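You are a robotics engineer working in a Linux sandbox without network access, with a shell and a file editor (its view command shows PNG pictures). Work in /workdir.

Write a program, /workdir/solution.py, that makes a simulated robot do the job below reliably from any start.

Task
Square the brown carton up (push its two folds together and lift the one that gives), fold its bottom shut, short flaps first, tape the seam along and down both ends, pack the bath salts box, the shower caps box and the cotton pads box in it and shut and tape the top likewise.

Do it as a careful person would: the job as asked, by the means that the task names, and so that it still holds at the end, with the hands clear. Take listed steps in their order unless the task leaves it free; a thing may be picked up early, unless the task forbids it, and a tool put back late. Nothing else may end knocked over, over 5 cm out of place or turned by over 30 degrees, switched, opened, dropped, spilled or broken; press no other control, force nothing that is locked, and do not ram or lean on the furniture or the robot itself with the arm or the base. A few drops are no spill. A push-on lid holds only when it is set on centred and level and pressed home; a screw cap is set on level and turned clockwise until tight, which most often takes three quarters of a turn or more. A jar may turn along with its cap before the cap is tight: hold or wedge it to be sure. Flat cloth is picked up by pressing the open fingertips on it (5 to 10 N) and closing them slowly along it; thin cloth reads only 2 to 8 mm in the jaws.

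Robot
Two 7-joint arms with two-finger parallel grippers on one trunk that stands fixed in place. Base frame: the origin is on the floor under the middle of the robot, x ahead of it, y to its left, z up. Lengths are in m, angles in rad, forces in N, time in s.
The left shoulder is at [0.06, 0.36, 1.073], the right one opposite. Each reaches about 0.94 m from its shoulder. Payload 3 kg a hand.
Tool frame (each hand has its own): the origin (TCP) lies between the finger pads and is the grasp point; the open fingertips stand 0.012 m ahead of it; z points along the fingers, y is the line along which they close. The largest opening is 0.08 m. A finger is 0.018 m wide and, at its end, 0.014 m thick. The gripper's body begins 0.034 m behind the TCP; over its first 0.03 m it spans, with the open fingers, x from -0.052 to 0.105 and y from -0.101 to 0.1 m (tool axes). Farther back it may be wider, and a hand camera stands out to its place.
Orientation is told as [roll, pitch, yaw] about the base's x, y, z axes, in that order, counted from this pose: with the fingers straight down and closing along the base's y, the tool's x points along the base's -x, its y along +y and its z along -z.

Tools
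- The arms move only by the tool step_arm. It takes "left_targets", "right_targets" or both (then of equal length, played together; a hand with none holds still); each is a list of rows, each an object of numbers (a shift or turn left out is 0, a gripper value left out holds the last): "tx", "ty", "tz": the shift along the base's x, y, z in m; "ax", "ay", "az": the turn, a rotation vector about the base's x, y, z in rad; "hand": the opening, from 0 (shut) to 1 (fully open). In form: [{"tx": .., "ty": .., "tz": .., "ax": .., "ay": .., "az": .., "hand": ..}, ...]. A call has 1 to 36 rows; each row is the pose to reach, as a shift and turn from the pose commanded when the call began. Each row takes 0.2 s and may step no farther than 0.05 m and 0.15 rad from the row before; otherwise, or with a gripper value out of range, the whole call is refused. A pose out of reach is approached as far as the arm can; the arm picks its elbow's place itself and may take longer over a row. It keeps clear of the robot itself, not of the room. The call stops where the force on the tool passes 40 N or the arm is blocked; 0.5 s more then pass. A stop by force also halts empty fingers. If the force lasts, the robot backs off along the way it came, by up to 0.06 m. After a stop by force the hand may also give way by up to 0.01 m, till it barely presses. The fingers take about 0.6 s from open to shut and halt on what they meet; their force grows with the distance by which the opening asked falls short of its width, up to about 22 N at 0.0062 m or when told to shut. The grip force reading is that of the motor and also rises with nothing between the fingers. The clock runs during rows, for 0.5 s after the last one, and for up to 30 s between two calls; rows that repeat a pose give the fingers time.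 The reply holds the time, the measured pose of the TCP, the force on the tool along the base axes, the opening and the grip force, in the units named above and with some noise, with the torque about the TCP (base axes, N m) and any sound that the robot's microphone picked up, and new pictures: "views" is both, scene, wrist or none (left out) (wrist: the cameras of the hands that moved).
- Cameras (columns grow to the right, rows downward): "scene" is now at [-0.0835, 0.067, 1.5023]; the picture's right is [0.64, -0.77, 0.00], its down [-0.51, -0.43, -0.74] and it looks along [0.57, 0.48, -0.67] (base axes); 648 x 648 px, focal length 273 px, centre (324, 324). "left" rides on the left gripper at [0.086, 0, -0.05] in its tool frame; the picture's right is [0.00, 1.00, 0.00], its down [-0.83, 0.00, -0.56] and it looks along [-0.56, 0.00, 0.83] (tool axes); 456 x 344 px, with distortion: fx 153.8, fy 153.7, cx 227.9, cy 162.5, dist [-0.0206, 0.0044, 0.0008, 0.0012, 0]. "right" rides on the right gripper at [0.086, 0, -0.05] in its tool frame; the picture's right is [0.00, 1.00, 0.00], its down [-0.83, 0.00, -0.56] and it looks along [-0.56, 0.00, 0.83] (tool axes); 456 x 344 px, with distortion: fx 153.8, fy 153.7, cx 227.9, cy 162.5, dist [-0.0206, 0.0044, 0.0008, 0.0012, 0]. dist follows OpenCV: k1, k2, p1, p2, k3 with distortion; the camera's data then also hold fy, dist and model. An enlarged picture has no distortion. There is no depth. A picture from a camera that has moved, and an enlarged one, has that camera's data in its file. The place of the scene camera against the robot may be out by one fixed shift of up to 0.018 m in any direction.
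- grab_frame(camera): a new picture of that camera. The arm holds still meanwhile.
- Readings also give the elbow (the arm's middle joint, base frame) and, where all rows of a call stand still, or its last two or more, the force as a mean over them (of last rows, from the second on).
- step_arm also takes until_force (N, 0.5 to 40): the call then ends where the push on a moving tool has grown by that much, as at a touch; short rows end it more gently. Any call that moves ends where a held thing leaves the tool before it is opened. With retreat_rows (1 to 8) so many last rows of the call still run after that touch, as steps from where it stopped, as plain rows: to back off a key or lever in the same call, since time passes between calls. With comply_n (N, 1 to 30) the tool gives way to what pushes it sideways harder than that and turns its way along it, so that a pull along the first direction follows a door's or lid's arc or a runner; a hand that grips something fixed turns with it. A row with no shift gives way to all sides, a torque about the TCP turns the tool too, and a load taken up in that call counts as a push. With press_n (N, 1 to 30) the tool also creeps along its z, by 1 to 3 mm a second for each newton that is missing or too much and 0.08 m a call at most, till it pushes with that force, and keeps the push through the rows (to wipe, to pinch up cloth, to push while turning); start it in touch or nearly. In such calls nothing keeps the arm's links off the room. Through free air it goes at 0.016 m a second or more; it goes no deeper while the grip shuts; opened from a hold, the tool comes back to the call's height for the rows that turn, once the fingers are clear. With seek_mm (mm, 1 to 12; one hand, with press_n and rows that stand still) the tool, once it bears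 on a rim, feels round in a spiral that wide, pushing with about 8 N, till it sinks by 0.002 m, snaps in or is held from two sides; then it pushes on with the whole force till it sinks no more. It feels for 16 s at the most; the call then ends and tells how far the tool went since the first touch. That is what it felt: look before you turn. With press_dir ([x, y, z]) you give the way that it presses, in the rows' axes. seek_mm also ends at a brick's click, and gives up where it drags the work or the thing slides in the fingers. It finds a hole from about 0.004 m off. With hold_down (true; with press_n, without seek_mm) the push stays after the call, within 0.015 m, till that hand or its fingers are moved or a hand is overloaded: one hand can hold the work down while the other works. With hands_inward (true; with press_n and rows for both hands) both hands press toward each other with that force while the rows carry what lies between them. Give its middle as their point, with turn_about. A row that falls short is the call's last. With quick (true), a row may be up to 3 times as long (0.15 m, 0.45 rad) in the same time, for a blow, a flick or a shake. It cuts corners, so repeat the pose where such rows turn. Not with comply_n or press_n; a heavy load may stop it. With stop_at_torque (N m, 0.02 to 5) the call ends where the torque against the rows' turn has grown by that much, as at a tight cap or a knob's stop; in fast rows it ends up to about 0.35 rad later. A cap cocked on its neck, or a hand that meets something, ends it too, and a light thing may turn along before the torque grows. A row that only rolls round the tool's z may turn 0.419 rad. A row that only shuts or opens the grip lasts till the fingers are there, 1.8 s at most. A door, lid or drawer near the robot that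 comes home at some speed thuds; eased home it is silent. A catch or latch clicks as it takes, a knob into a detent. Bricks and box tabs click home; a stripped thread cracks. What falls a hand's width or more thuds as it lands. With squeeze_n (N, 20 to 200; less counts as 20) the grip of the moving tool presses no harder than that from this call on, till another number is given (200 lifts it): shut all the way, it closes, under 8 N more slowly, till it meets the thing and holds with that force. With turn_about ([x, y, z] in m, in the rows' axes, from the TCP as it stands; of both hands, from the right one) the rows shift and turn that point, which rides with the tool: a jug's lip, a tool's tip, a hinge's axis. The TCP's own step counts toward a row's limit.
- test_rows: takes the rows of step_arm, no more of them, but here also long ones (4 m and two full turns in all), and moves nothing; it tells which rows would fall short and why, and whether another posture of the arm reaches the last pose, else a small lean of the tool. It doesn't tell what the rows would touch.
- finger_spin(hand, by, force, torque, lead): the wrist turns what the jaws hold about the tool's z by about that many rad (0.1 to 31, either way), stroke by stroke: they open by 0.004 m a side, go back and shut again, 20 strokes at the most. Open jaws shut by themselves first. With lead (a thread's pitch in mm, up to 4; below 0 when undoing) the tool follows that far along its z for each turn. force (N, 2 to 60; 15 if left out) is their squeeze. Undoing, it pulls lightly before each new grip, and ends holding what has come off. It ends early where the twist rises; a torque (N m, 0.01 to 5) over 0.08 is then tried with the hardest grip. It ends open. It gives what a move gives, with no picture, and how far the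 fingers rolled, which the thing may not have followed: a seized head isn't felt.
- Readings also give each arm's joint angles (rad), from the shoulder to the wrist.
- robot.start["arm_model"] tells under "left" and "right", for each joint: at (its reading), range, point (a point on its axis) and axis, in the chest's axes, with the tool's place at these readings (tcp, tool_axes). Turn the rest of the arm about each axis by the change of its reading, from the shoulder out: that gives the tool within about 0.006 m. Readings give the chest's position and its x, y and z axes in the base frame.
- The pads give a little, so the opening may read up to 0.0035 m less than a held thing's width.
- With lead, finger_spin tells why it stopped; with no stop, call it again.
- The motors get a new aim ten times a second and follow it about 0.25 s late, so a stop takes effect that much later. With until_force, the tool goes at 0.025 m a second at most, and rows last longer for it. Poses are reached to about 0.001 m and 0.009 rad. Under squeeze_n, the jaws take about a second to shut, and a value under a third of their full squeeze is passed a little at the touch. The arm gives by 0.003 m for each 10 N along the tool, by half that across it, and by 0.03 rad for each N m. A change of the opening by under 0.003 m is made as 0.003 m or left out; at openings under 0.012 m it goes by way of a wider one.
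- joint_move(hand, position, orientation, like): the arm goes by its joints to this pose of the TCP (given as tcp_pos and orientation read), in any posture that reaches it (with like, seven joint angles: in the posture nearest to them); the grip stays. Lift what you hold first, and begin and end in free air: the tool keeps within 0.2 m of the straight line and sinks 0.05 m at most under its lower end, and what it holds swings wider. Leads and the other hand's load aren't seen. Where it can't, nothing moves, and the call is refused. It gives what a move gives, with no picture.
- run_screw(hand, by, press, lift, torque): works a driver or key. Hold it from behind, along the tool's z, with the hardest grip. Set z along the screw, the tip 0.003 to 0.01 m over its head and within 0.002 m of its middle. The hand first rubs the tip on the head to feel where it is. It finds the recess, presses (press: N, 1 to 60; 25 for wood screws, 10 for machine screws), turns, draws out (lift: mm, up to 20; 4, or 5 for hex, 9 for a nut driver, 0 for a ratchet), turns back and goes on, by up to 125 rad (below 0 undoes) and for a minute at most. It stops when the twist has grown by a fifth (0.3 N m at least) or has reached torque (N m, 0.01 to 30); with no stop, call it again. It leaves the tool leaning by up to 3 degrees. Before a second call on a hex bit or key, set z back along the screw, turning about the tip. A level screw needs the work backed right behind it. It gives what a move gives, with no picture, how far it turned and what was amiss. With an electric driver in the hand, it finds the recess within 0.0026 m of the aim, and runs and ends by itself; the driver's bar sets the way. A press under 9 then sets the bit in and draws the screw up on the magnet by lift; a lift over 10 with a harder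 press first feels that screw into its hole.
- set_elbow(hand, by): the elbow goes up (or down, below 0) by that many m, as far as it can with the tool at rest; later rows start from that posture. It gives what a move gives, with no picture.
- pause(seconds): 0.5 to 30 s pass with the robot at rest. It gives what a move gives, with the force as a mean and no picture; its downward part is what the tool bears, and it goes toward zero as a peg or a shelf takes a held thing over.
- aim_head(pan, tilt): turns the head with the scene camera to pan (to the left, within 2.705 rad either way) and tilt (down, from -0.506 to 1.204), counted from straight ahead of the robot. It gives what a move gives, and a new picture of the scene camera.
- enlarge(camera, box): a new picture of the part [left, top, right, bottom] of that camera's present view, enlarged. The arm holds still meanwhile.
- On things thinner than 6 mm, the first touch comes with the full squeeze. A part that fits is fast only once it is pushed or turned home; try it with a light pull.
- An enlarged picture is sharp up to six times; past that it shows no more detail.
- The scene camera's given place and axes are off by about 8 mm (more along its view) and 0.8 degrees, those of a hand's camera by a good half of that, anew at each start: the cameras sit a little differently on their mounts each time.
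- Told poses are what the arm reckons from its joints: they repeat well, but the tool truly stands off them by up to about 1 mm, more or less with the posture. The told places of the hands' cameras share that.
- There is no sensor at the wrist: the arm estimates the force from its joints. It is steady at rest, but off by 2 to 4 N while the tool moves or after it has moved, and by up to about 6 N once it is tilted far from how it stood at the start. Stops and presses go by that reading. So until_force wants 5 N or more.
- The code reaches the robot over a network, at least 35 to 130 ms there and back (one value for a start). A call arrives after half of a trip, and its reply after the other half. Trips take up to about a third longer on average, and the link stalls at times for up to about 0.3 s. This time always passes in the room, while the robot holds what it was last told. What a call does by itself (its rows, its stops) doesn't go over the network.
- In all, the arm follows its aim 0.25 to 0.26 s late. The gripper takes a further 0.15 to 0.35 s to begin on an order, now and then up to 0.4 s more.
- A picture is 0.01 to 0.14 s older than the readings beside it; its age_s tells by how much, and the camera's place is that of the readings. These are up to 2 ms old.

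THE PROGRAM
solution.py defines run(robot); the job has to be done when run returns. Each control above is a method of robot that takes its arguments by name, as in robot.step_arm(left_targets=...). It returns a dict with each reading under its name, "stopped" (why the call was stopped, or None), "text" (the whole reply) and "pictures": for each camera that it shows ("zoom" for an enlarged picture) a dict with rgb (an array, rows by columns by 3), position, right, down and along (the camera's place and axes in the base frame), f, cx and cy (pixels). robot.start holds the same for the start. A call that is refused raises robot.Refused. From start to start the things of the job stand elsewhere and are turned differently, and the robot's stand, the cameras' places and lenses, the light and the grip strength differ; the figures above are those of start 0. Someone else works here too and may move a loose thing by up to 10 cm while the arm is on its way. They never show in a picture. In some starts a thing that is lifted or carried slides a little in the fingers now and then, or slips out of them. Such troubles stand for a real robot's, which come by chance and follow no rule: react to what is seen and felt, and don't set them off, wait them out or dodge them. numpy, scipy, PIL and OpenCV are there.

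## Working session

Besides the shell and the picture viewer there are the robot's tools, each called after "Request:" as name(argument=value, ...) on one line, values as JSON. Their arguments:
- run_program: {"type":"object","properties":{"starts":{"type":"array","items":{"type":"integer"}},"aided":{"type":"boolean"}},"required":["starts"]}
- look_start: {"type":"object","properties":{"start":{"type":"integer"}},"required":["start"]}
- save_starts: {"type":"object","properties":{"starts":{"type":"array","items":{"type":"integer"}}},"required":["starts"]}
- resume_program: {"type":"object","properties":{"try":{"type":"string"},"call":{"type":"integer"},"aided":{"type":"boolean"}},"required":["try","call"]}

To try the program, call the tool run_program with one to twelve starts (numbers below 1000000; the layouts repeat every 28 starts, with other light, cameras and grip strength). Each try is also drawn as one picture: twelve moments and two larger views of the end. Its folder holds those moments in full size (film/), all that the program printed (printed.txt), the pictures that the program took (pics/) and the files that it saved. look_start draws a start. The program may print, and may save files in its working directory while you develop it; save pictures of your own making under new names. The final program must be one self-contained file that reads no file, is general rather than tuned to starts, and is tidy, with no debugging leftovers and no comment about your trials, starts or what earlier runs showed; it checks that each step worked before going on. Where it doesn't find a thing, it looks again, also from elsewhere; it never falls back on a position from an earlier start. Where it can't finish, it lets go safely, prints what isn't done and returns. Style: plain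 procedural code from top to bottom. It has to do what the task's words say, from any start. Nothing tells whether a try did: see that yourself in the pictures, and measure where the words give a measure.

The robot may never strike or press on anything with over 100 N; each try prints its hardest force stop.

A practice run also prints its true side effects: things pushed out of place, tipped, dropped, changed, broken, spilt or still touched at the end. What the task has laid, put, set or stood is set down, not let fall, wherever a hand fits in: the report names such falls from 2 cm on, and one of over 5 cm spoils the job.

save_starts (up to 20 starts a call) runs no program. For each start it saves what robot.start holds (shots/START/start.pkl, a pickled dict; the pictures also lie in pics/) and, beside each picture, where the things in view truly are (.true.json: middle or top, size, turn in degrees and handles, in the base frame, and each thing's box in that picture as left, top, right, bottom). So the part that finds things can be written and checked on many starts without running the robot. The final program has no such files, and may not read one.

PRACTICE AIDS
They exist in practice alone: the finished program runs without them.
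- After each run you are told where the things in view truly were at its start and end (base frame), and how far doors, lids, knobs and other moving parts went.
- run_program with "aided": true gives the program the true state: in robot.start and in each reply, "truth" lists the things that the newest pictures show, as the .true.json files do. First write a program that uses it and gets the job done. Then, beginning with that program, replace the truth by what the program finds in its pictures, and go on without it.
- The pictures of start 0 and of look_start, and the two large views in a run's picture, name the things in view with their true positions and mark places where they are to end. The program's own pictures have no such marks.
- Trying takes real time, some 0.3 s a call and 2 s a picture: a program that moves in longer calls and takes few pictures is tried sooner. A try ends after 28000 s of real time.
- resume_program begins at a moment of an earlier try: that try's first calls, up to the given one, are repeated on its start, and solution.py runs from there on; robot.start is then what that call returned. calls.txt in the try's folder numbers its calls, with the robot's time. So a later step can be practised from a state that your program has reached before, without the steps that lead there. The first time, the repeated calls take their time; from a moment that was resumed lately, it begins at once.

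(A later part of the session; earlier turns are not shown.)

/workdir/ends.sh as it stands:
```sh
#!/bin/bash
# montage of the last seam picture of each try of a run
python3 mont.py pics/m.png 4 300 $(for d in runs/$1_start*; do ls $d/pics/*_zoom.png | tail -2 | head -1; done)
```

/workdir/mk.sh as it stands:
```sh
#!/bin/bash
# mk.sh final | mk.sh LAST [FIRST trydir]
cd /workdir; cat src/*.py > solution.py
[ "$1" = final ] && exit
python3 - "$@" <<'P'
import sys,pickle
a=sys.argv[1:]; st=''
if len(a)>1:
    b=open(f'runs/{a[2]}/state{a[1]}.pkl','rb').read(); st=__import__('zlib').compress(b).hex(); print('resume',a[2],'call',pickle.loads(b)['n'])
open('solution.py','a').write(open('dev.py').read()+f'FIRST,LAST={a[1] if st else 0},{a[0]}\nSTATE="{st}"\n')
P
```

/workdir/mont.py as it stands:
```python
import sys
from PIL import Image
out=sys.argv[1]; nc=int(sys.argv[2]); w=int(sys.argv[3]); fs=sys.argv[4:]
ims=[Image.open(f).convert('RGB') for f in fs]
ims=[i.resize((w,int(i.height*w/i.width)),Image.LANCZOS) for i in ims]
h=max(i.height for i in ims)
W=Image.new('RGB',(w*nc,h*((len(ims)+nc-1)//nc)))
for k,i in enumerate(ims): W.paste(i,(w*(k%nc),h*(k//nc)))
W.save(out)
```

Request:
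run_program(starts=[157,158,159,160,161,162,163,164,165,166,167,196])

```text
start 157: the program ran to its end; ended at 781 s after 379 calls; force stops 0; side effects: none; picture: runs/131_start157/film.png
truly, at the start (base frame, m): brown carton middle [0.604, -0.347, 0.736], turned -74.0 degrees; bath salts box middle [0.72, 0.155, 0.759], turned 47.0 degrees; brown carton inside top [0.564, -0.359, 0.808], turned -74.0 degrees; shower caps box middle [0.867, -0.087, 0.75], turned -9.0 degrees; cotton pads box middle [0.64, -0.108, 0.761], turned 27.0 degrees; brown carton left bottom flap middle [0.517, -0.335, 0.742], turned to 0.0 degrees (shut 90.0, open 0.0); brown carton front bottom flap middle [0.523, -0.37, 0.736], turned to 0.0 degrees (shut 90.0, open 0.0); brown carton left wall middle [0.594, -0.313, 0.742], turned to 2.0 degrees (shut 90.0, open 0.0); brown carton back bottom flap middle [0.562, -0.505, 0.745], turned to 0.0 degrees (shut 90.0, open 0.0); brown carton back wall middle [0.643, -0.481, 0.745], turned to 178.0 degrees (shut 90.0, open 0.0); brown carton left top flap middle [0.671, -0.291, 0.742], turned to 0.0 degrees (shut 90.0, open 0.0); brown carton front top flap middle [0.685, -0.324, 0.736], turned to 0.0 degrees (shut 90.0, open 0.0); brown carton back top flap middle [0.723, -0.458, 0.745], turned to 0.0 degrees (shut 90.0, open 0.0)
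truly, at the end (base frame, m): brown carton middle [0.623, 0.005, 0.784], turned 1.0 degrees; bath salts box middle [0.678, -0.069, 0.766], turned 1.0 degrees; shower caps box middle [0.678, -0.058, 0.807], turned -1.0 degrees; cotton pads box middle [0.581, -0.071, 0.768], turned -178.0 degrees; brown carton front top flap middle [0.624, -0.03, 0.832], turned to 90.3 degrees (shut 90.0, open 0.0); brown carton back top flap middle [0.629, -0.103, 0.832], turned to 90.3 degrees (shut 90.0, open 0.0)
truly, parts that move: brown carton left bottom flap turns from 90 (shut) to 0 (open) degrees: 0 at the start, 0 to 154.1 on the way, 89.7 at the end; brown carton front bottom flap turns from 90 (shut) to 0 (open) degrees: 0 at the start, -0.2 to 90.5 on the way, 90 at the end; brown carton left wall turns from 90 (shut) to 0 (open) degrees: 2 at the start, 2 to 133 on the way, 88.4 at the end; brown carton back bottom flap turns from 90 (shut) to 0 (open) degrees: 0 at the start, 0 to 90.5 on the way, 90 at the end; brown carton back wall turns from 90 (shut) to 0 (open) degrees: 178 at the start, 47 to 178 on the way, 91.6 at the end; brown carton left top flap turns from 90 (shut) to 0 (open) degrees: 0 at the start, 0 to 116.3 on the way, 90 at the end; brown carton front top flap turns from 90 (shut) to 0 (open) degrees: 0 at the start, -88.4 to 90.3 on the way, 90.3 at the end; brown carton back top flap turns from 90 (shut) to 0 (open) degrees: 0 at the start, -88.9 to 90.3 on the way, 90.3 at the end
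The carton is packed, and taped at the bottom and the top.

start 158: the program ran to its end; ended at 839 s after 418 calls; force stops 0; side effects: none; picture: runs/131_start158/film.png
truly, at the start (base frame, m): bath salts box middle [0.544, 0.004, 0.762], turned 43.0 degrees; brown carton inside top [0.632, -0.216, 0.81], turned -123.0 degrees; shower caps box middle [0.74, 0.032, 0.753], turned 3.0 degrees; cotton pads box middle [0.731, -0.048, 0.764], turned -14.0 degrees; brown carton back bottom flap middle [0.52, -0.311, 0.747], turned to 0.0 degrees (shut 90.0, open 0.0); brown carton right bottom flap middle [0.505, -0.342, 0.741], turned to -0.0 degrees (shut 90.0, open 0.0); brown carton back wall middle [0.591, -0.356, 0.747], turned to 178.0 degrees (shut 90.0, open 0.0); brown carton back top flap middle [0.661, -0.402, 0.747], turned to 0.0 degrees (shut 90.0, open 0.0); brown carton front bottom flap middle [0.597, -0.193, 0.738], turned to 0.0 degrees (shut 90.0, open 0.0); brown carton left bottom flap middle [0.619, -0.166, 0.745], turned to 0.0 degrees (shut 90.0, open 0.0); brown carton left wall middle [0.686, -0.209, 0.745], turned to 2.0 degrees (shut 90.0, open 0.0); red tape gun middle [0.615, -0.616, 0.766], turned 17.0 degrees; brown carton front top flap middle [0.737, -0.285, 0.738], turned to 0.0 degrees (shut 90.0, open 0.0); brown carton left top flap middle [0.753, -0.253, 0.745], turned to 0.0 degrees (shut 90.0, open 0.0)
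truly, at the end (base frame, m): brown carton middle [0.634, -0.069, 0.787], turned -180.0 degrees; bath salts box middle [0.683, 0.002, 0.769], turned 1.0 degrees; shower caps box middle [0.68, 0.012, 0.81], turned 0.0 degrees; cotton pads box middle [0.587, -0.001, 0.771], turned 180.0 degrees; red tape gun middle [0.613, -0.609, 0.766], turned 16.0 degrees; brown carton back top flap middle [0.627, 0.038, 0.835], turned to 90.3 degrees (shut 90.0, open 0.0); brown carton back wall middle [0.627, 0.074, 0.787], turned to 92.7 degrees (shut 90.0, open 0.0); brown carton front top flap middle [0.634, -0.034, 0.835], turned to 90.3 degrees (shut 90.0, open 0.0)
truly, parts that move: brown carton back bottom flap turns from 90 (shut) to 0 (open) degrees: 0 at the start, 0 to 90.5 on the way, 90 at the end; brown carton right bottom flap turns from 90 (shut) to 0 (open) degrees: -0 at the start, -0 to 156.9 on the way, 89.7 at the end; brown carton back wall turns from 90 (shut) to 0 (open) degrees: 178 at the start, 47.4 to 178 on the way, 92.7 at the end; brown carton back top flap turns from 90 (shut) to 0 (open) degrees: 0 at the start, -89 to 90.4 on the way, 90.3 at the end; brown carton front bottom flap turns from 90 (shut) to 0 (open) degrees: 0 at the start, -0.3 to 90.4 on the way, 90 at the end; brown carton left bottom flap turns from 90 (shut) to 0 (open) degrees: 0 at the start, 0 to 154.5 on the way, 89.7 at the end; brown carton left wall turns from 90 (shut) to 0 (open) degrees: 2 at the start, 2 to 132.6 on the way, 87.3 at the end; brown carton front top flap turns from 90 (shut) to 0 (open) degrees: 0 at the start, -68 to 90.3 on the way, 90.3 at the end
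328 lay_strip:1335<tape:1392<run:1561 | row 33 (right hand): the held thing left the tool []
The carton is packed, and taped at the bottom and the top.

start 159: the program ran to its end; ended at 739 s after 360 calls; force stops 0; side effects: none; picture: runs/131_start159/film.png
truly, at the start (base frame, m): brown carton middle [0.71, -0.013, 0.734], turned -93.0 degrees; bath salts box middle [0.647, 0.186, 0.757], turned 106.0 degrees; brown carton inside top [0.668, -0.011, 0.806], turned -93.0 degrees; shower caps box middle [0.738, 0.254, 0.748], turned 147.0 degrees; cotton pads box middle [0.876, 0.204, 0.759], turned -23.0 degrees; brown carton back wall middle [0.702, -0.153, 0.743], turned to 178.0 degrees (shut 90.0, open 0.0); brown carton back bottom flap middle [0.619, -0.148, 0.743], turned to 0.0 degrees (shut 90.0, open 0.0); brown carton back top flap middle [0.786, -0.158, 0.743], turned to 0.0 degrees (shut 90.0, open 0.0); brown carton front bottom flap middle [0.627, -0.008, 0.734], turned to 0.0 degrees (shut 90.0, open 0.0); brown carton left wall middle [0.712, 0.022, 0.74], turned to 2.0 degrees (shut 90.0, open 0.0); brown carton front top flap middle [0.794, -0.018, 0.734], turned to 0.0 degrees (shut 90.0, open 0.0); brown carton left bottom flap middle [0.633, 0.026, 0.74], turned to 0.0 degrees (shut 90.0, open 0.0); brown carton left top flap middle [0.792, 0.017, 0.74], turned to 0.0 degrees (shut 90.0, open 0.0); red tape gun middle [0.85, -0.337, 0.761], turned 14.0 degrees
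truly, at the end (base frame, m): brown carton middle [0.635, -0.072, 0.782], turned 179.0 degrees; shower caps box middle [0.683, -0.006, 0.805], turned 179.0 degrees; cotton pads box middle [0.586, -0.004, 0.766], turned -178.0 degrees; brown carton back top flap middle [0.629, 0.036, 0.83], turned to 90.3 degrees (shut 90.0, open 0.0); brown carton front top flap middle [0.635, -0.036, 0.83], turned to 90.3 degrees (shut 90.0, open 0.0)
truly, parts that move: brown carton back wall turns from 90 (shut) to 0 (open) degrees: 178 at the start, 46.6 to 178 on the way, 92.7 at the end; brown carton back bottom flap turns from 90 (shut) to 0 (open) degrees: 0 at the start, 0 to 90.4 on the way, 90 at the end; brown carton back top flap turns from 90 (shut) to 0 (open) degrees: 0 at the start, -89.1 to 90.3 on the way, 90.3 at the end; brown carton front bottom flap turns from 90 (shut) to 0 (open) degrees: 0 at the start, 0 to 90.5 on the way, 90 at the end; brown carton left wall turns from 90 (shut) to 0 (open) degrees: 2 at the start, 2 to 133.4 on the way, 87.3 at the end; brown carton front top flap turns from 90 (shut) to 0 (open) degrees: 0 at the start, -66.4 to 90.3 on the way, 90.3 at the end; brown carton left bottom flap turns from 90 (shut) to 0 (open) degrees: 0 at the start, 0 to 156.1 on the way, 89.7 at the end; brown carton left top flap turns from 90 (shut) to 0 (open) degrees: 0 at the start, 0 to 93.3 on the way, 90 at the end
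The carton is packed, and taped at the bottom and the top.

start 160: the program ran to its end; ended at 788 s after 373 calls; force stops 0; side effects: none; picture: runs/131_start160/film.png
truly, at the start (base frame, m): bath salts box middle [0.674, 0.093, 0.761], turned -123.0 degrees; brown carton inside top [0.667, -0.116, 0.809], turned -96.0 degrees; shower caps box middle [0.708, 0.252, 0.752], turned 159.0 degrees; cotton pads box middle [0.86, 0.141, 0.763], turned 136.0 degrees; brown carton back bottom flap middle [0.612, -0.251, 0.746], turned to 0.0 degrees (shut 90.0, open 0.0); brown carton front bottom flap middle [0.626, -0.112, 0.738], turned to 0.0 degrees (shut 90.0, open 0.0); brown carton left bottom flap middle [0.633, -0.077, 0.744], turned to 0.0 degrees (shut 90.0, open 0.0); brown carton back wall middle [0.695, -0.26, 0.746], turned to 178.0 degrees (shut 90.0, open 0.0); brown carton left wall middle [0.713, -0.085, 0.744], turned to 2.0 degrees (shut 90.0, open 0.0); brown carton back top flap middle [0.779, -0.268, 0.746], turned to 0.0 degrees (shut 90.0, open 0.0); brown carton front top flap middle [0.793, -0.129, 0.738], turned to 0.0 degrees (shut 90.0, open 0.0); brown carton left top flap middle [0.792, -0.093, 0.744], turned to 0.0 degrees (shut 90.0, open 0.0)
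truly, at the end (base frame, m): brown carton middle [0.634, -0.068, 0.786], turned 180.0 degrees; shower caps box middle [0.683, -0.002, 0.809], turned 179.0 degrees; cotton pads box middle [0.584, 0.0, 0.77], turned 2.0 degrees; red tape gun middle [0.739, -0.503, 0.765], turned 35.0 degrees; brown carton back top flap middle [0.627, 0.04, 0.834], turned to 90.3 degrees (shut 90.0, open 0.0); brown carton back wall middle [0.628, 0.076, 0.786], turned to 92.7 degrees (shut 90.0, open 0.0)
truly, parts that move: brown carton back bottom flap turns from 90 (shut) to 0 (open) degrees: 0 at the start, 0 to 90.5 on the way, 90 at the end; brown carton front bottom flap turns from 90 (shut) to 0 (open) degrees: 0 at the start, -0.3 to 90.4 on the way, 90 at the end; brown carton left bottom flap turns from 90 (shut) to 0 (open) degrees: 0 at the start, 0 to 152.9 on the way, 89.7 at the end; brown carton back wall turns from 90 (shut) to 0 (open) degrees: 178 at the start, 46.1 to 178 on the way, 92.7 at the end; brown carton left wall turns from 90 (shut) to 0 (open) degrees: 2 at the start, 2 to 133.9 on the way, 87.3 at the end; brown carton back top flap turns from 90 (shut) to 0 (open) degrees: 0 at the start, -87.6 to 90.3 on the way, 90.3 at the end; brown carton front top flap turns from 90 (shut) to 0 (open) degrees: 0 at the start, -66.1 to 90.3 on the way, 90.3 at the end; brown carton left top flap turns from 90 (shut) to 0 (open) degrees: 0 at the start, 0 to 93.2 on the way, 90 at the end
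The carton is packed, and taped at the bottom and the top.

start 161: the program ran to its end; ended at 706 s after 342 calls; force stops 0; side effects: none; picture: runs/131_start161/film.png
truly, at the start (base frame, m): brown carton middle [0.697, -0.04, 0.737], turned -99.0 degrees; bath salts box middle [0.573, 0.207, 0.76], turned -72.0 degrees; brown carton inside top [0.655, -0.034, 0.809], turned -99.0 degrees; shower caps box middle [0.554, 0.363, 0.751], turned -92.0 degrees; cotton pads box middle [0.728, 0.231, 0.762], turned -113.0 degrees; brown carton back bottom flap middle [0.593, -0.166, 0.746], turned to 0.0 degrees (shut 90.0, open 0.0); brown carton back wall middle [0.676, -0.179, 0.746], turned to 178.0 degrees (shut 90.0, open 0.0); brown carton front bottom flap middle [0.614, -0.028, 0.737], turned to 0.0 degrees (shut 90.0, open 0.0); brown carton back top flap middle [0.759, -0.191, 0.746], turned to 0.0 degrees (shut 90.0, open 0.0); brown carton left bottom flap middle [0.623, 0.006, 0.743], turned to 0.0 degrees (shut 90.0, open 0.0); brown carton left wall middle [0.702, -0.005, 0.743], turned to 2.0 degrees (shut 90.0, open 0.0); red tape gun middle [0.729, -0.391, 0.764], turned 25.0 degrees; brown carton front top flap middle [0.78, -0.053, 0.737], turned to 0.0 degrees (shut 90.0, open 0.0); brown carton left top flap middle [0.781, -0.017, 0.743], turned to 0.0 degrees (shut 90.0, open 0.0)
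truly, at the end (base frame, m): brown carton middle [0.636, -0.036, 0.785], turned -177.0 degrees; bath salts box middle [0.682, 0.037, 0.767], turned 2.0 degrees; shower caps box middle [0.681, 0.044, 0.808], turned 2.0 degrees; cotton pads box middle [0.585, 0.03, 0.769], turned -179.0 degrees; red tape gun middle [0.727, -0.389, 0.764], turned 25.0 degrees; brown carton back top flap middle [0.625, 0.072, 0.833], turned to 90.3 degrees (shut 90.0, open 0.0); brown carton back wall middle [0.623, 0.107, 0.785], turned to 92.4 degrees (shut 90.0, open 0.0); brown carton front top flap middle [0.634, 0.0, 0.833], turned to 90.3 degrees (shut 90.0, open 0.0)
truly, parts that move: brown carton back bottom flap turns from 90 (shut) to 0 (open) degrees: 0 at the start, 0 to 90.5 on the way, 90 at the end; brown carton back wall turns from 90 (shut) to 0 (open) degrees: 178 at the start, 46.2 to 178 on the way, 92.4 at the end; brown carton front bottom flap turns from 90 (shut) to 0 (open) degrees: 0 at the start, -0.3 to 90.4 on the way, 90 at the end; brown carton back top flap turns from 90 (shut) to 0 (open) degrees: 0 at the start, -88.2 to 90.3 on the way, 90.3 at the end; brown carton left bottom flap turns from 90 (shut) to 0 (open) degrees: 0 at the start, 0 to 153.3 on the way, 89.7 at the end; brown carton left wall turns from 90 (shut) to 0 (open) degrees: 2 at the start, 2 to 133.8 on the way, 87.6 at the end; brown carton front top flap turns from 90 (shut) to 0 (open) degrees: 0 at the start, -66.4 to 90.3 on the way, 90.3 at the end; brown carton left top flap turns from 90 (shut) to 0 (open) degrees: 0 at the start, 0 to 93.3 on the way, 90 at the end
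The carton is packed, and taped at the bottom and the top.

start 162: the program ran to its end; ended at 855 s after 418 calls; force stops 0; side effects: none; picture: runs/131_start162/film.png
truly, at the start (base frame, m): brown carton middle [0.713, -0.351, 0.74], turned -73.0 degrees; bath salts box middle [0.769, -0.097, 0.763], turned 121.0 degrees; brown carton inside top [0.673, -0.363, 0.812], turned -73.0 degrees; shower caps box middle [0.785, 0.062, 0.754], turned 11.0 degrees; cotton pads box middle [0.906, -0.104, 0.765], turned 134.0 degrees; brown carton left bottom flap middle [0.627, -0.341, 0.747], turned to 0.0 degrees (shut 90.0, open 0.0); brown carton front bottom flap middle [0.633, -0.375, 0.74], turned to 0.0 degrees (shut 90.0, open 0.0)
truly, at the end (base frame, m): brown carton middle [0.645, -0.034, 0.788], turned -2.0 degrees; shower caps box middle [0.694, -0.114, 0.812], turned -3.0 degrees; cotton pads box middle [0.593, -0.108, 0.773], turned -2.0 degrees; brown carton front top flap middle [0.643, -0.07, 0.836], turned to 90.3 degrees (shut 90.0, open 0.0)
truly, parts that move: brown carton left bottom flap turns from 90 (shut) to 0 (open) degrees: 0 at the start, 0 to 158.1 on the way, 89.7 at the end; brown carton front bottom flap turns from 90 (shut) to 0 (open) degrees: 0 at the start, -0.1 to 90.6 on the way, 90 at the end; brown carton left wall turns from 90 (shut) to 0 (open) degrees: 2 at the start, 2 to 133.3 on the way, 88.6 at the end; brown carton left top flap turns from 90 (shut) to 0 (open) degrees: 0 at the start, 0 to 116.3 on the way, 90 at the end; brown carton front top flap turns from 90 (shut) to 0 (open) degrees: 0 at the start, -88.7 to 90.3 on the way, 90.3 at the end; brown carton back bottom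 flap turns from 90 (shut) to 0 (open) degrees: 0 at the start, 0 to 90.5 on the way, 90 at the end; brown carton back wall turns from 90 (shut) to 0 (open) degrees: 178 at the start, 46.7 to 178 on the way, 91.4 at the end; brown carton back top flap turns from 90 (shut) to 0 (open) degrees: 0 at the start, -87.7 to 90.3 on the way, 90.2 at the end
The carton is packed, and taped at the bottom and the top.

start 163: the program ran to its end; ended at 742 s after 341 calls; force stops 0; side effects: none; picture: runs/131_start163/film.png
truly, at the start (base frame, m): brown carton middle [0.601, -0.017, 0.749], turned -2.0 degrees; bath salts box middle [0.731, 0.353, 0.772], turned -9.0 degrees; brown carton inside top [0.6, -0.059, 0.821], turned -2.0 degrees; shower caps box middle [0.628, 0.212, 0.763], turned -74.0 degrees; cotton pads box middle [0.75, 0.226, 0.774], turned 36.0 degrees; brown carton back bottom flap middle [0.739, -0.105, 0.758], turned to 0.0 degrees (shut 90.0, open 0.0); brown carton front bottom flap middle [0.599, -0.101, 0.749], turned to 0.0 degrees (shut 90.0, open 0.0); brown carton left bottom flap middle [0.564, -0.096, 0.756], turned to 0.0 degrees (shut 90.0, open 0.0); brown carton back wall middle [0.741, -0.021, 0.758], turned to 178.0 degrees (shut 90.0, open 0.0); brown carton left wall middle [0.566, -0.016, 0.756], turned to 2.0 degrees (shut 90.0, open 0.0); brown carton left top flap middle [0.568, 0.064, 0.756], turned to 0.0 degrees (shut 90.0, open 0.0); brown carton front top flap middle [0.604, 0.066, 0.749], turned to 0.0 degrees (shut 90.0, open 0.0); brown carton back top flap middle [0.744, 0.062, 0.758], turned to 0.0 degrees (shut 90.0, open 0.0); red tape gun middle [0.76, -0.378, 0.776], turned -1.0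 degrees; leaflet middle [0.994, 0.062, 0.88], turned -66.0 degrees
truly, at the end (base frame, m): brown carton middle [0.634, -0.068, 0.797], turned -180.0 degrees; bath salts box middle [0.684, 0.003, 0.78], turned 1.0 degrees; shower caps box middle [0.682, 0.012, 0.821], turned 0.0 degrees; cotton pads box middle [0.584, 0.0, 0.782], turned 179.0 degrees; red tape gun middle [0.761, -0.376, 0.776], turned 0.0 degrees; brown carton back top flap middle [0.628, 0.04, 0.845], turned to 90.3 degrees (shut 90.0, open 0.0); brown carton back wall middle [0.628, 0.075, 0.797], turned to 92.7 degrees (shut 90.0, open 0.0)
truly, parts that move: brown carton back bottom flap turns from 90 (shut) to 0 (open) degrees: 0 at the start, 0 to 90.5 on the way, 90 at the end; brown carton front bottom flap turns from 90 (shut) to 0 (open) degrees: 0 at the start, 0 to 90.4 on the way, 90 at the end; brown carton left bottom flap turns from 90 (shut) to 0 (open) degrees: 0 at the start, 0 to 155.9 on the way, 89.7 at the end; brown carton back wall turns from 90 (shut) to 0 (open) degrees: 178 at the start, 46.2 to 178 on the way, 92.7 at the end; brown carton left wall turns from 90 (shut) to 0 (open) degrees: 2 at the start, 2 to 133.8 on the way, 87.3 at the end; brown carton left top flap turns from 90 (shut) to 0 (open) degrees: 0 at the start, 0 to 93.3 on the way, 90 at the end; brown carton front top flap turns from 90 (shut) to 0 (open) degrees: 0 at the start, -89.2 to 90.3 on the way, 90.3 at the end; brown carton back top flap turns from 90 (shut) to 0 (open) degrees: 0 at the start, -88.8 to 90.3 on the way, 90.3 at the end
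The carton is packed, and taped at the bottom and the top.

start 164: the program ran to its end; ended at 735 s after 359 calls; force stops 0; side effects: none; picture: runs/131_start164/film.png
truly, at the start (base frame, m): brown carton middle [0.614, -0.174, 0.744], turned -54.0 degrees; bath salts box middle [0.587, 0.235, 0.767], turned 30.0 degrees; brown carton inside top [0.58, -0.199, 0.816], turned -54.0 degrees; shower caps box middle [0.744, 0.204, 0.758], turned -137.0 degrees; cotton pads box middle [0.637, 0.118, 0.769], turned -79.0 degrees; brown carton back bottom flap middle [0.628, -0.337, 0.753], turned to 0.0 degrees (shut 90.0, open 0.0); brown carton back wall middle [0.696, -0.288, 0.753], turned to 178.0 degrees (shut 90.0, open 0.0); brown carton front bottom flap middle [0.546, -0.223, 0.744], turned to 0.0 degrees (shut 90.0, open 0.0); brown carton left bottom flap middle [0.529, -0.192, 0.75], turned to 0.0 degrees (shut 90.0, open 0.0); brown carton left wall middle [0.594, -0.146, 0.75], turned to 2.0 degrees (shut 90.0, open 0.0); red tape gun middle [0.709, -0.539, 0.771], turned 7.0 degrees; brown carton back top flap middle [0.764, -0.239, 0.753], turned to 0.0 degrees (shut 90.0, open 0.0); brown carton front top flap middle [0.682, -0.125, 0.744], turned to 0.0 degrees (shut 90.0, open 0.0); brown carton left top flap middle [0.659, -0.099, 0.75], turned to 0.0 degrees (shut 90.0, open 0.0)
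truly, at the end (base frame, m): brown carton middle [0.633, -0.069, 0.792], turned 180.0 degrees; shower caps box middle [0.681, 0.004, 0.815], turned 180.0 degrees; cotton pads box middle [0.584, -0.002, 0.776], turned 179.0 degrees; red tape gun middle [0.707, -0.533, 0.771], turned 7.0 degrees; brown carton back top flap middle [0.626, 0.039, 0.84], turned to 90.3 degrees (shut 90.0, open 0.0); brown carton back wall middle [0.626, 0.074, 0.792], turned to 92.7 degrees (shut 90.0, open 0.0); brown carton front top flap middle [0.633, -0.034, 0.84], turned to 90.3 degrees (shut 90.0, open 0.0)
truly, parts that move: brown carton back bottom flap turns from 90 (shut) to 0 (open) degrees: 0 at the start, 0 to 90.4 on the way, 90 at the end; brown carton back wall turns from 90 (shut) to 0 (open) degrees: 178 at the start, 46.6 to 178 on the way, 92.7 at the end; brown carton front bottom flap turns from 90 (shut) to 0 (open) degrees: 0 at the start, -0.3 to 90.4 on the way, 90 at the end; brown carton left bottom flap turns from 90 (shut) to 0 (open) degrees: 0 at the start, 0 to 153.1 on the way, 89.7 at the end; brown carton left wall turns from 90 (shut) to 0 (open) degrees: 2 at the start, 2 to 133.4 on the way, 87.3 at the end; brown carton back top flap turns from 90 (shut) to 0 (open) degrees: 0 at the start, -87.8 to 90.3 on the way, 90.3 at the end; brown carton front top flap turns from 90 (shut) to 0 (open) degrees: 0 at the start, -88.6 to 90.3 on the way, 90.3 at the end; brown carton left top flap turns from 90 (shut) to 0 (open) degrees: 0 at the start, 0 to 93.1 on the way, 90 at the end
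The carton is packed, and taped at the bottom and the top.

start 165: the program ran to its end; ended at 695 s after 327 calls; force stops 0; side effects: none; picture: runs/131_start165/film.png
truly, at the start (base frame, m): brown carton middle [0.647, 0.075, 0.752], turned -81.0 degrees; bath salts box middle [0.603, 0.236, 0.775], turned 9.0 degrees; brown carton inside top [0.606, 0.069, 0.823], turned -81.0 degrees; shower caps box middle [0.57, 0.32, 0.766], turned -11.0 degrees; cotton pads box middle [0.708, 0.4, 0.777], turned 18.0 degrees; brown carton back bottom flap middle [0.586, -0.076, 0.76], turned to 0.0 degrees (shut 90.0, open 0.0); brown carton back wall middle [0.669, -0.063, 0.76], turned to 178.0 degrees (shut 90.0, open 0.0); brown carton back top flap middle [0.752, -0.05, 0.76], turned to 0.0 degrees (shut 90.0, open 0.0); brown carton front bottom flap middle [0.564, 0.062, 0.752], turned to 0.0 degrees (shut 90.0, open 0.0); brown carton left bottom flap middle [0.563, 0.097, 0.758], turned to 0.0 degrees (shut 90.0, open 0.0); brown carton left wall middle [0.642, 0.11, 0.758], turned to 2.0 degrees (shut 90.0, open 0.0); red tape gun middle [0.838, -0.249, 0.779], turned 42.0 degrees; brown carton front top flap middle [0.73, 0.088, 0.752], turned to 0.0 degrees (shut 90.0, open 0.0); brown carton left top flap middle [0.721, 0.122, 0.758], turned to 0.0 degrees (shut 90.0, open 0.0)
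truly, at the end (base frame, m): brown carton middle [0.633, -0.07, 0.8], turned 180.0 degrees; shower caps box middle [0.682, 0.004, 0.823], turned 0.0 degrees; cotton pads box middle [0.584, 0.0, 0.784], turned 179.0 degrees; brown carton back top flap middle [0.627, 0.038, 0.848], turned to 90.3 degrees (shut 90.0, open 0.0); brown carton back wall middle [0.628, 0.074, 0.8], turned to 92.7 degrees (shut 90.0, open 0.0); brown carton front top flap middle [0.633, -0.034, 0.848], turned to 90.3 degrees (shut 90.0, open 0.0)
truly, parts that move: brown carton back bottom flap turns from 90 (shut) to 0 (open) degrees: 0 at the start, 0 to 90.5 on the way, 90 at the end; brown carton back wall turns from 90 (shut) to 0 (open) degrees: 178 at the start, 46.9 to 178 on the way, 92.7 at the end; brown carton back top flap turns from 90 (shut) to 0 (open) degrees: 0 at the start, -88.5 to 90.3 on the way, 90.3 at the end; brown carton front bottom flap turns from 90 (shut) to 0 (open) degrees: 0 at the start, -0.1 to 90.3 on the way, 90 at the end; brown carton left bottom flap turns from 90 (shut) to 0 (open) degrees: 0 at the start, 0 to 155.5 on the way, 89.7 at the end; brown carton left wall turns from 90 (shut) to 0 (open) degrees: 2 at the start, 2 to 133.1 on the way, 87.3 at the end; brown carton front top flap turns from 90 (shut) to 0 (open) degrees: 0 at the start, -66.4 to 90.3 on the way, 90.3 at the end; brown carton left top flap turns from 90 (shut) to 0 (open) degrees: 0 at the start, 0 to 93.3 on the way, 90 at the end
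The carton is packed, and taped at the bottom and the top.

start 166: the program ran to its end; ended at 757 s after 361 calls; force stops 0; side effects: none; picture: runs/131_start166/film.png
truly, at the start (base frame, m): brown carton middle [0.661, 0.062, 0.738], turned -51.0 degrees; bath salts box middle [0.488, 0.233, 0.762], turned -175.0 degrees; brown carton inside top [0.629, 0.035, 0.81], turned -51.0 degrees; shower caps box middle [0.521, 0.413, 0.753], turned 144.0 degrees; cotton pads box middle [0.67, 0.285, 0.764], turned 110.0 degrees; brown carton back bottom flap middle [0.684, -0.1, 0.747], turned to 0.0 degrees (shut 90.0, open 0.0); brown carton back wall middle [0.749, -0.048, 0.747], turned to 178.0 degrees (shut 90.0, open 0.0); brown carton front bottom flap middle [0.596, 0.009, 0.738], turned to 0.0 degrees (shut 90.0, open 0.0); brown carton left bottom flap middle [0.577, 0.039, 0.745], turned to 0.0 degrees (shut 90.0, open 0.0); brown carton left wall middle [0.639, 0.089, 0.745], turned to 2.0 degrees (shut 90.0, open 0.0); red tape gun middle [0.855, -0.273, 0.766], turned 20.0 degrees; brown carton back top flap middle [0.814, 0.005, 0.747], turned to 0.0 degrees (shut 90.0, open 0.0); brown carton left top flap middle [0.702, 0.139, 0.745], turned to 0.0 degrees (shut 90.0, open 0.0); brown carton front top flap middle [0.727, 0.114, 0.738], turned to 0.0 degrees (shut 90.0, open 0.0)
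truly, at the end (base frame, m): brown carton middle [0.636, -0.046, 0.786], turned -178.0 degrees; bath salts box middle [0.684, 0.026, 0.769], turned -178.0 degrees; shower caps box middle [0.683, 0.018, 0.81], turned -177.0 degrees; cotton pads box middle [0.583, 0.022, 0.771], turned 2.0 degrees; brown carton back top flap middle [0.626, 0.061, 0.834], turned to 90.3 degrees (shut 90.0, open 0.0); brown carton back wall middle [0.624, 0.097, 0.786], turned to 92.7 degrees (shut 90.0, open 0.0)
truly, parts that move: brown carton back bottom flap turns from 90 (shut) to 0 (open) degrees: 0 at the start, 0 to 90.5 on the way, 90 at the end; brown carton back wall turns from 90 (shut) to 0 (open) degrees: 178 at the start, 46.1 to 178 on the way, 92.7 at the end; brown carton front bottom flap turns from 90 (shut) to 0 (open) degrees: 0 at the start, 0 to 90.4 on the way, 90 at the end; brown carton left bottom flap turns from 90 (shut) to 0 (open) degrees: 0 at the start, 0 to 155.3 on the way, 89.7 at the end; brown carton left wall turns from 90 (shut) to 0 (open) degrees: 2 at the start, 2 to 133.9 on the way, 87.3 at the end; brown carton back top flap turns from 90 (shut) to 0 (open) degrees: 0 at the start, -88.9 to 90.4 on the way, 90.3 at the end; brown carton left top flap turns from 90 (shut) to 0 (open) degrees: 0 at the start, 0 to 93.2 on the way, 90 at the end; brown carton front top flap turns from 90 (shut) to 0 (open) degrees: 0 at the start, -88.9 to 90.3 on the way, 90.3 at the end
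The carton is packed, and taped at the bottom and the top.

start 167: the program ran to its end; ended at 705 s after 330 calls; force stops 0; side effects: none; picture: runs/131_start167/film.png
truly, at the start (base frame, m): bath salts box middle [0.531, 0.281, 0.756], turned 95.0 degrees; brown carton inside top [0.578, 0.11, 0.804], turned -75.0 degrees; shower caps box middle [0.59, 0.505, 0.747], turned -15.0 degrees; cotton pads box middle [0.418, 0.32, 0.758], turned 135.0 degrees; brown carton back bottom flap middle [0.573, -0.036, 0.741], turned to 0.0 degrees (shut 90.0, open 0.0); brown carton back wall middle [0.654, -0.015, 0.741], turned to 178.0 degrees (shut 90.0, open 0.0); brown carton front bottom flap middle [0.538, 0.099, 0.733], turned to 0.0 degrees (shut 90.0, open 0.0); brown carton back top flap middle [0.735, 0.006, 0.741], turned to 0.0 degrees (shut 90.0, open 0.0); brown carton left bottom flap middle [0.533, 0.134, 0.739], turned to 0.0 degrees (shut 90.0, open 0.0); brown carton left wall middle [0.61, 0.154, 0.739], turned to 2.0 degrees (shut 90.0, open 0.0); brown carton front top flap middle [0.7, 0.141, 0.733], turned to 0.0 degrees (shut 90.0, open 0.0); brown carton left top flap middle [0.687, 0.174, 0.739], turned to 0.0 degrees (shut 90.0, open 0.0); red tape gun middle [0.758, -0.242, 0.76], turned 25.0 degrees
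truly, at the end (base frame, m): brown carton middle [0.608, 0.094, 0.781], turned 176.0 degrees; shower caps box middle [0.661, 0.157, 0.804], turned -4.0 degrees; cotton pads box middle [0.563, 0.169, 0.765], turned -4.0 degrees; red tape gun middle [0.757, -0.239, 0.76], turned 24.0 degrees; brown carton right top flap middle [0.538, 0.172, 0.825], turned to 90.0 degrees (shut 90.0, open 0.0); brown carton front top flap middle [0.61, 0.13, 0.829], turned to 90.3 degrees (shut 90.0, open 0.0); brown carton back top flap middle [0.608, 0.202, 0.829], turned to 90.3 degrees (shut 90.0, open 0.0)
truly, parts that move: brown carton back bottom flap turns from 90 (shut) to 0 (open) degrees: 0 at the start, 0 to 90.5 on the way, 90 at the end; brown carton back wall turns from 90 (shut) to 0 (open) degrees: 178 at the start, 47.9 to 178 on the way, 92.8 at the end; brown carton front bottom flap turns from 90 (shut) to 0 (open) degrees: 0 at the start, -0.4 to 90.4 on the way, 90 at the end; brown carton back top flap turns from 90 (shut) to 0 (open) degrees: 0 at the start, -88.4 to 90.3 on the way, 90.3 at the end; brown carton left bottom flap turns from 90 (shut) to 0 (open) degrees: 0 at the start, 0 to 153 on the way, 89.7 at the end; brown carton left wall turns from 90 (shut) to 0 (open) degrees: 2 at the start, 2 to 132.1 on the way, 87.2 at the end; brown carton front top flap turns from 90 (shut) to 0 (open) degrees: 0 at the start, -87.8 to 90.3 on the way, 90.3 at the end; brown carton left top flap turns from 90 (shut) to 0 (open) degrees: 0 at the start, 0 to 93.2 on the way, 90 at the end
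The carton is packed, and taped at the bottom and the top.

start 196: the program ran to its end; ended at 774 s after 357 calls; force stops 0; side effects: none; picture: runs/131_start196/film.png
truly, at the start (base frame, m): brown carton middle [0.727, -0.165, 0.737], turned -96.0 degrees; bath salts box middle [0.736, 0.06, 0.76], turned -44.0 degrees; brown carton inside top [0.685, -0.161, 0.809], turned -96.0 degrees; shower caps box middle [0.703, 0.252, 0.751], turned -98.0 degrees; cotton pads box middle [0.927, 0.142, 0.762], turned -1.0 degrees; brown carton back bottom flap middle [0.63, -0.296, 0.746], turned to 0.0 degrees (shut 90.0, open 0.0); brown carton front bottom flap middle [0.643, -0.157, 0.737], turned to 0.0 degrees (shut 90.0, open 0.0); brown carton left bottom flap middle [0.651, -0.122, 0.744], turned to 0.0 degrees (shut 90.0, open 0.0); brown carton back wall middle [0.713, -0.304, 0.746], turned to 178.0 degrees (shut 90.0, open 0.0); brown carton left wall middle [0.73, -0.13, 0.744], turned to 2.0 degrees (shut 90.0, open 0.0); brown carton back top flap middle [0.797, -0.312, 0.746], turned to 0.0 degrees (shut 90.0, open 0.0); brown carton front top flap middle [0.81, -0.173, 0.737], turned to 0.0 degrees (shut 90.0, open 0.0); brown carton left top flap middle [0.81, -0.138, 0.744], turned to 0.0 degrees (shut 90.0, open 0.0)
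truly, at the end (base frame, m): brown carton middle [0.637, -0.069, 0.785], turned 180.0 degrees; bath salts box middle [0.687, 0.002, 0.768], turned 0.0 degrees; shower caps box middle [0.685, 0.008, 0.809], turned -1.0 degrees; cotton pads box middle [0.586, -0.001, 0.77], turned 179.0 degrees; brown carton back top flap middle [0.631, 0.039, 0.833], turned to 90.3 degrees (shut 90.0, open 0.0); brown carton back wall middle [0.631, 0.075, 0.785], turned to 92.8 degrees (shut 90.0, open 0.0); brown carton front top flap middle [0.637, -0.033, 0.833], turned to 90.3 degrees (shut 90.0, open 0.0)
truly, parts that move: brown carton back bottom flap turns from 90 (shut) to 0 (open) degrees: 0 at the start, 0 to 90.5 on the way, 90 at the end; brown carton front bottom flap turns from 90 (shut) to 0 (open) degrees: 0 at the start, -0.3 to 90.4 on the way, 90 at the end; brown carton left bottom flap turns from 90 (shut) to 0 (open) degrees: 0 at the start, 0 to 155.7 on the way, 89.7 at the end; brown carton back wall turns from 90 (shut) to 0 (open) degrees: 178 at the start, 47.2 to 178 on the way, 92.8 at the end; brown carton left wall turns from 90 (shut) to 0 (open) degrees: 2 at the start, 2 to 132.8 on the way, 87.2 at the end; brown carton back top flap turns from 90 (shut) to 0 (open) degrees: 0 at the start, -88.6 to 90.3 on the way, 90.3 at the end; brown carton front top flap turns from 90 (shut) to 0 (open) degrees: 0 at the start, -66.8 to 90.3 on the way, 90.3 at the end; brown carton left top flap turns from 90 (shut) to 0 (open) degrees: 0 at the start, 0 to 93.2 on the way, 90 at the end
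The carton is packed, and taped at the bottom and the top.
```

```bash
cd /workdir && ./mk.sh final; python3 lint.py; wc -l solution.py; cmp solution.py solution_131.py && echo same; ./ends.sh 131; ls -la pics/m.png
```

```text
unused set()
undefined set()
long []
1567 lines
1566 solution.py
same
-rw-r--r-- 1 agent agent 1211354 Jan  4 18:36 pics/m.png
```

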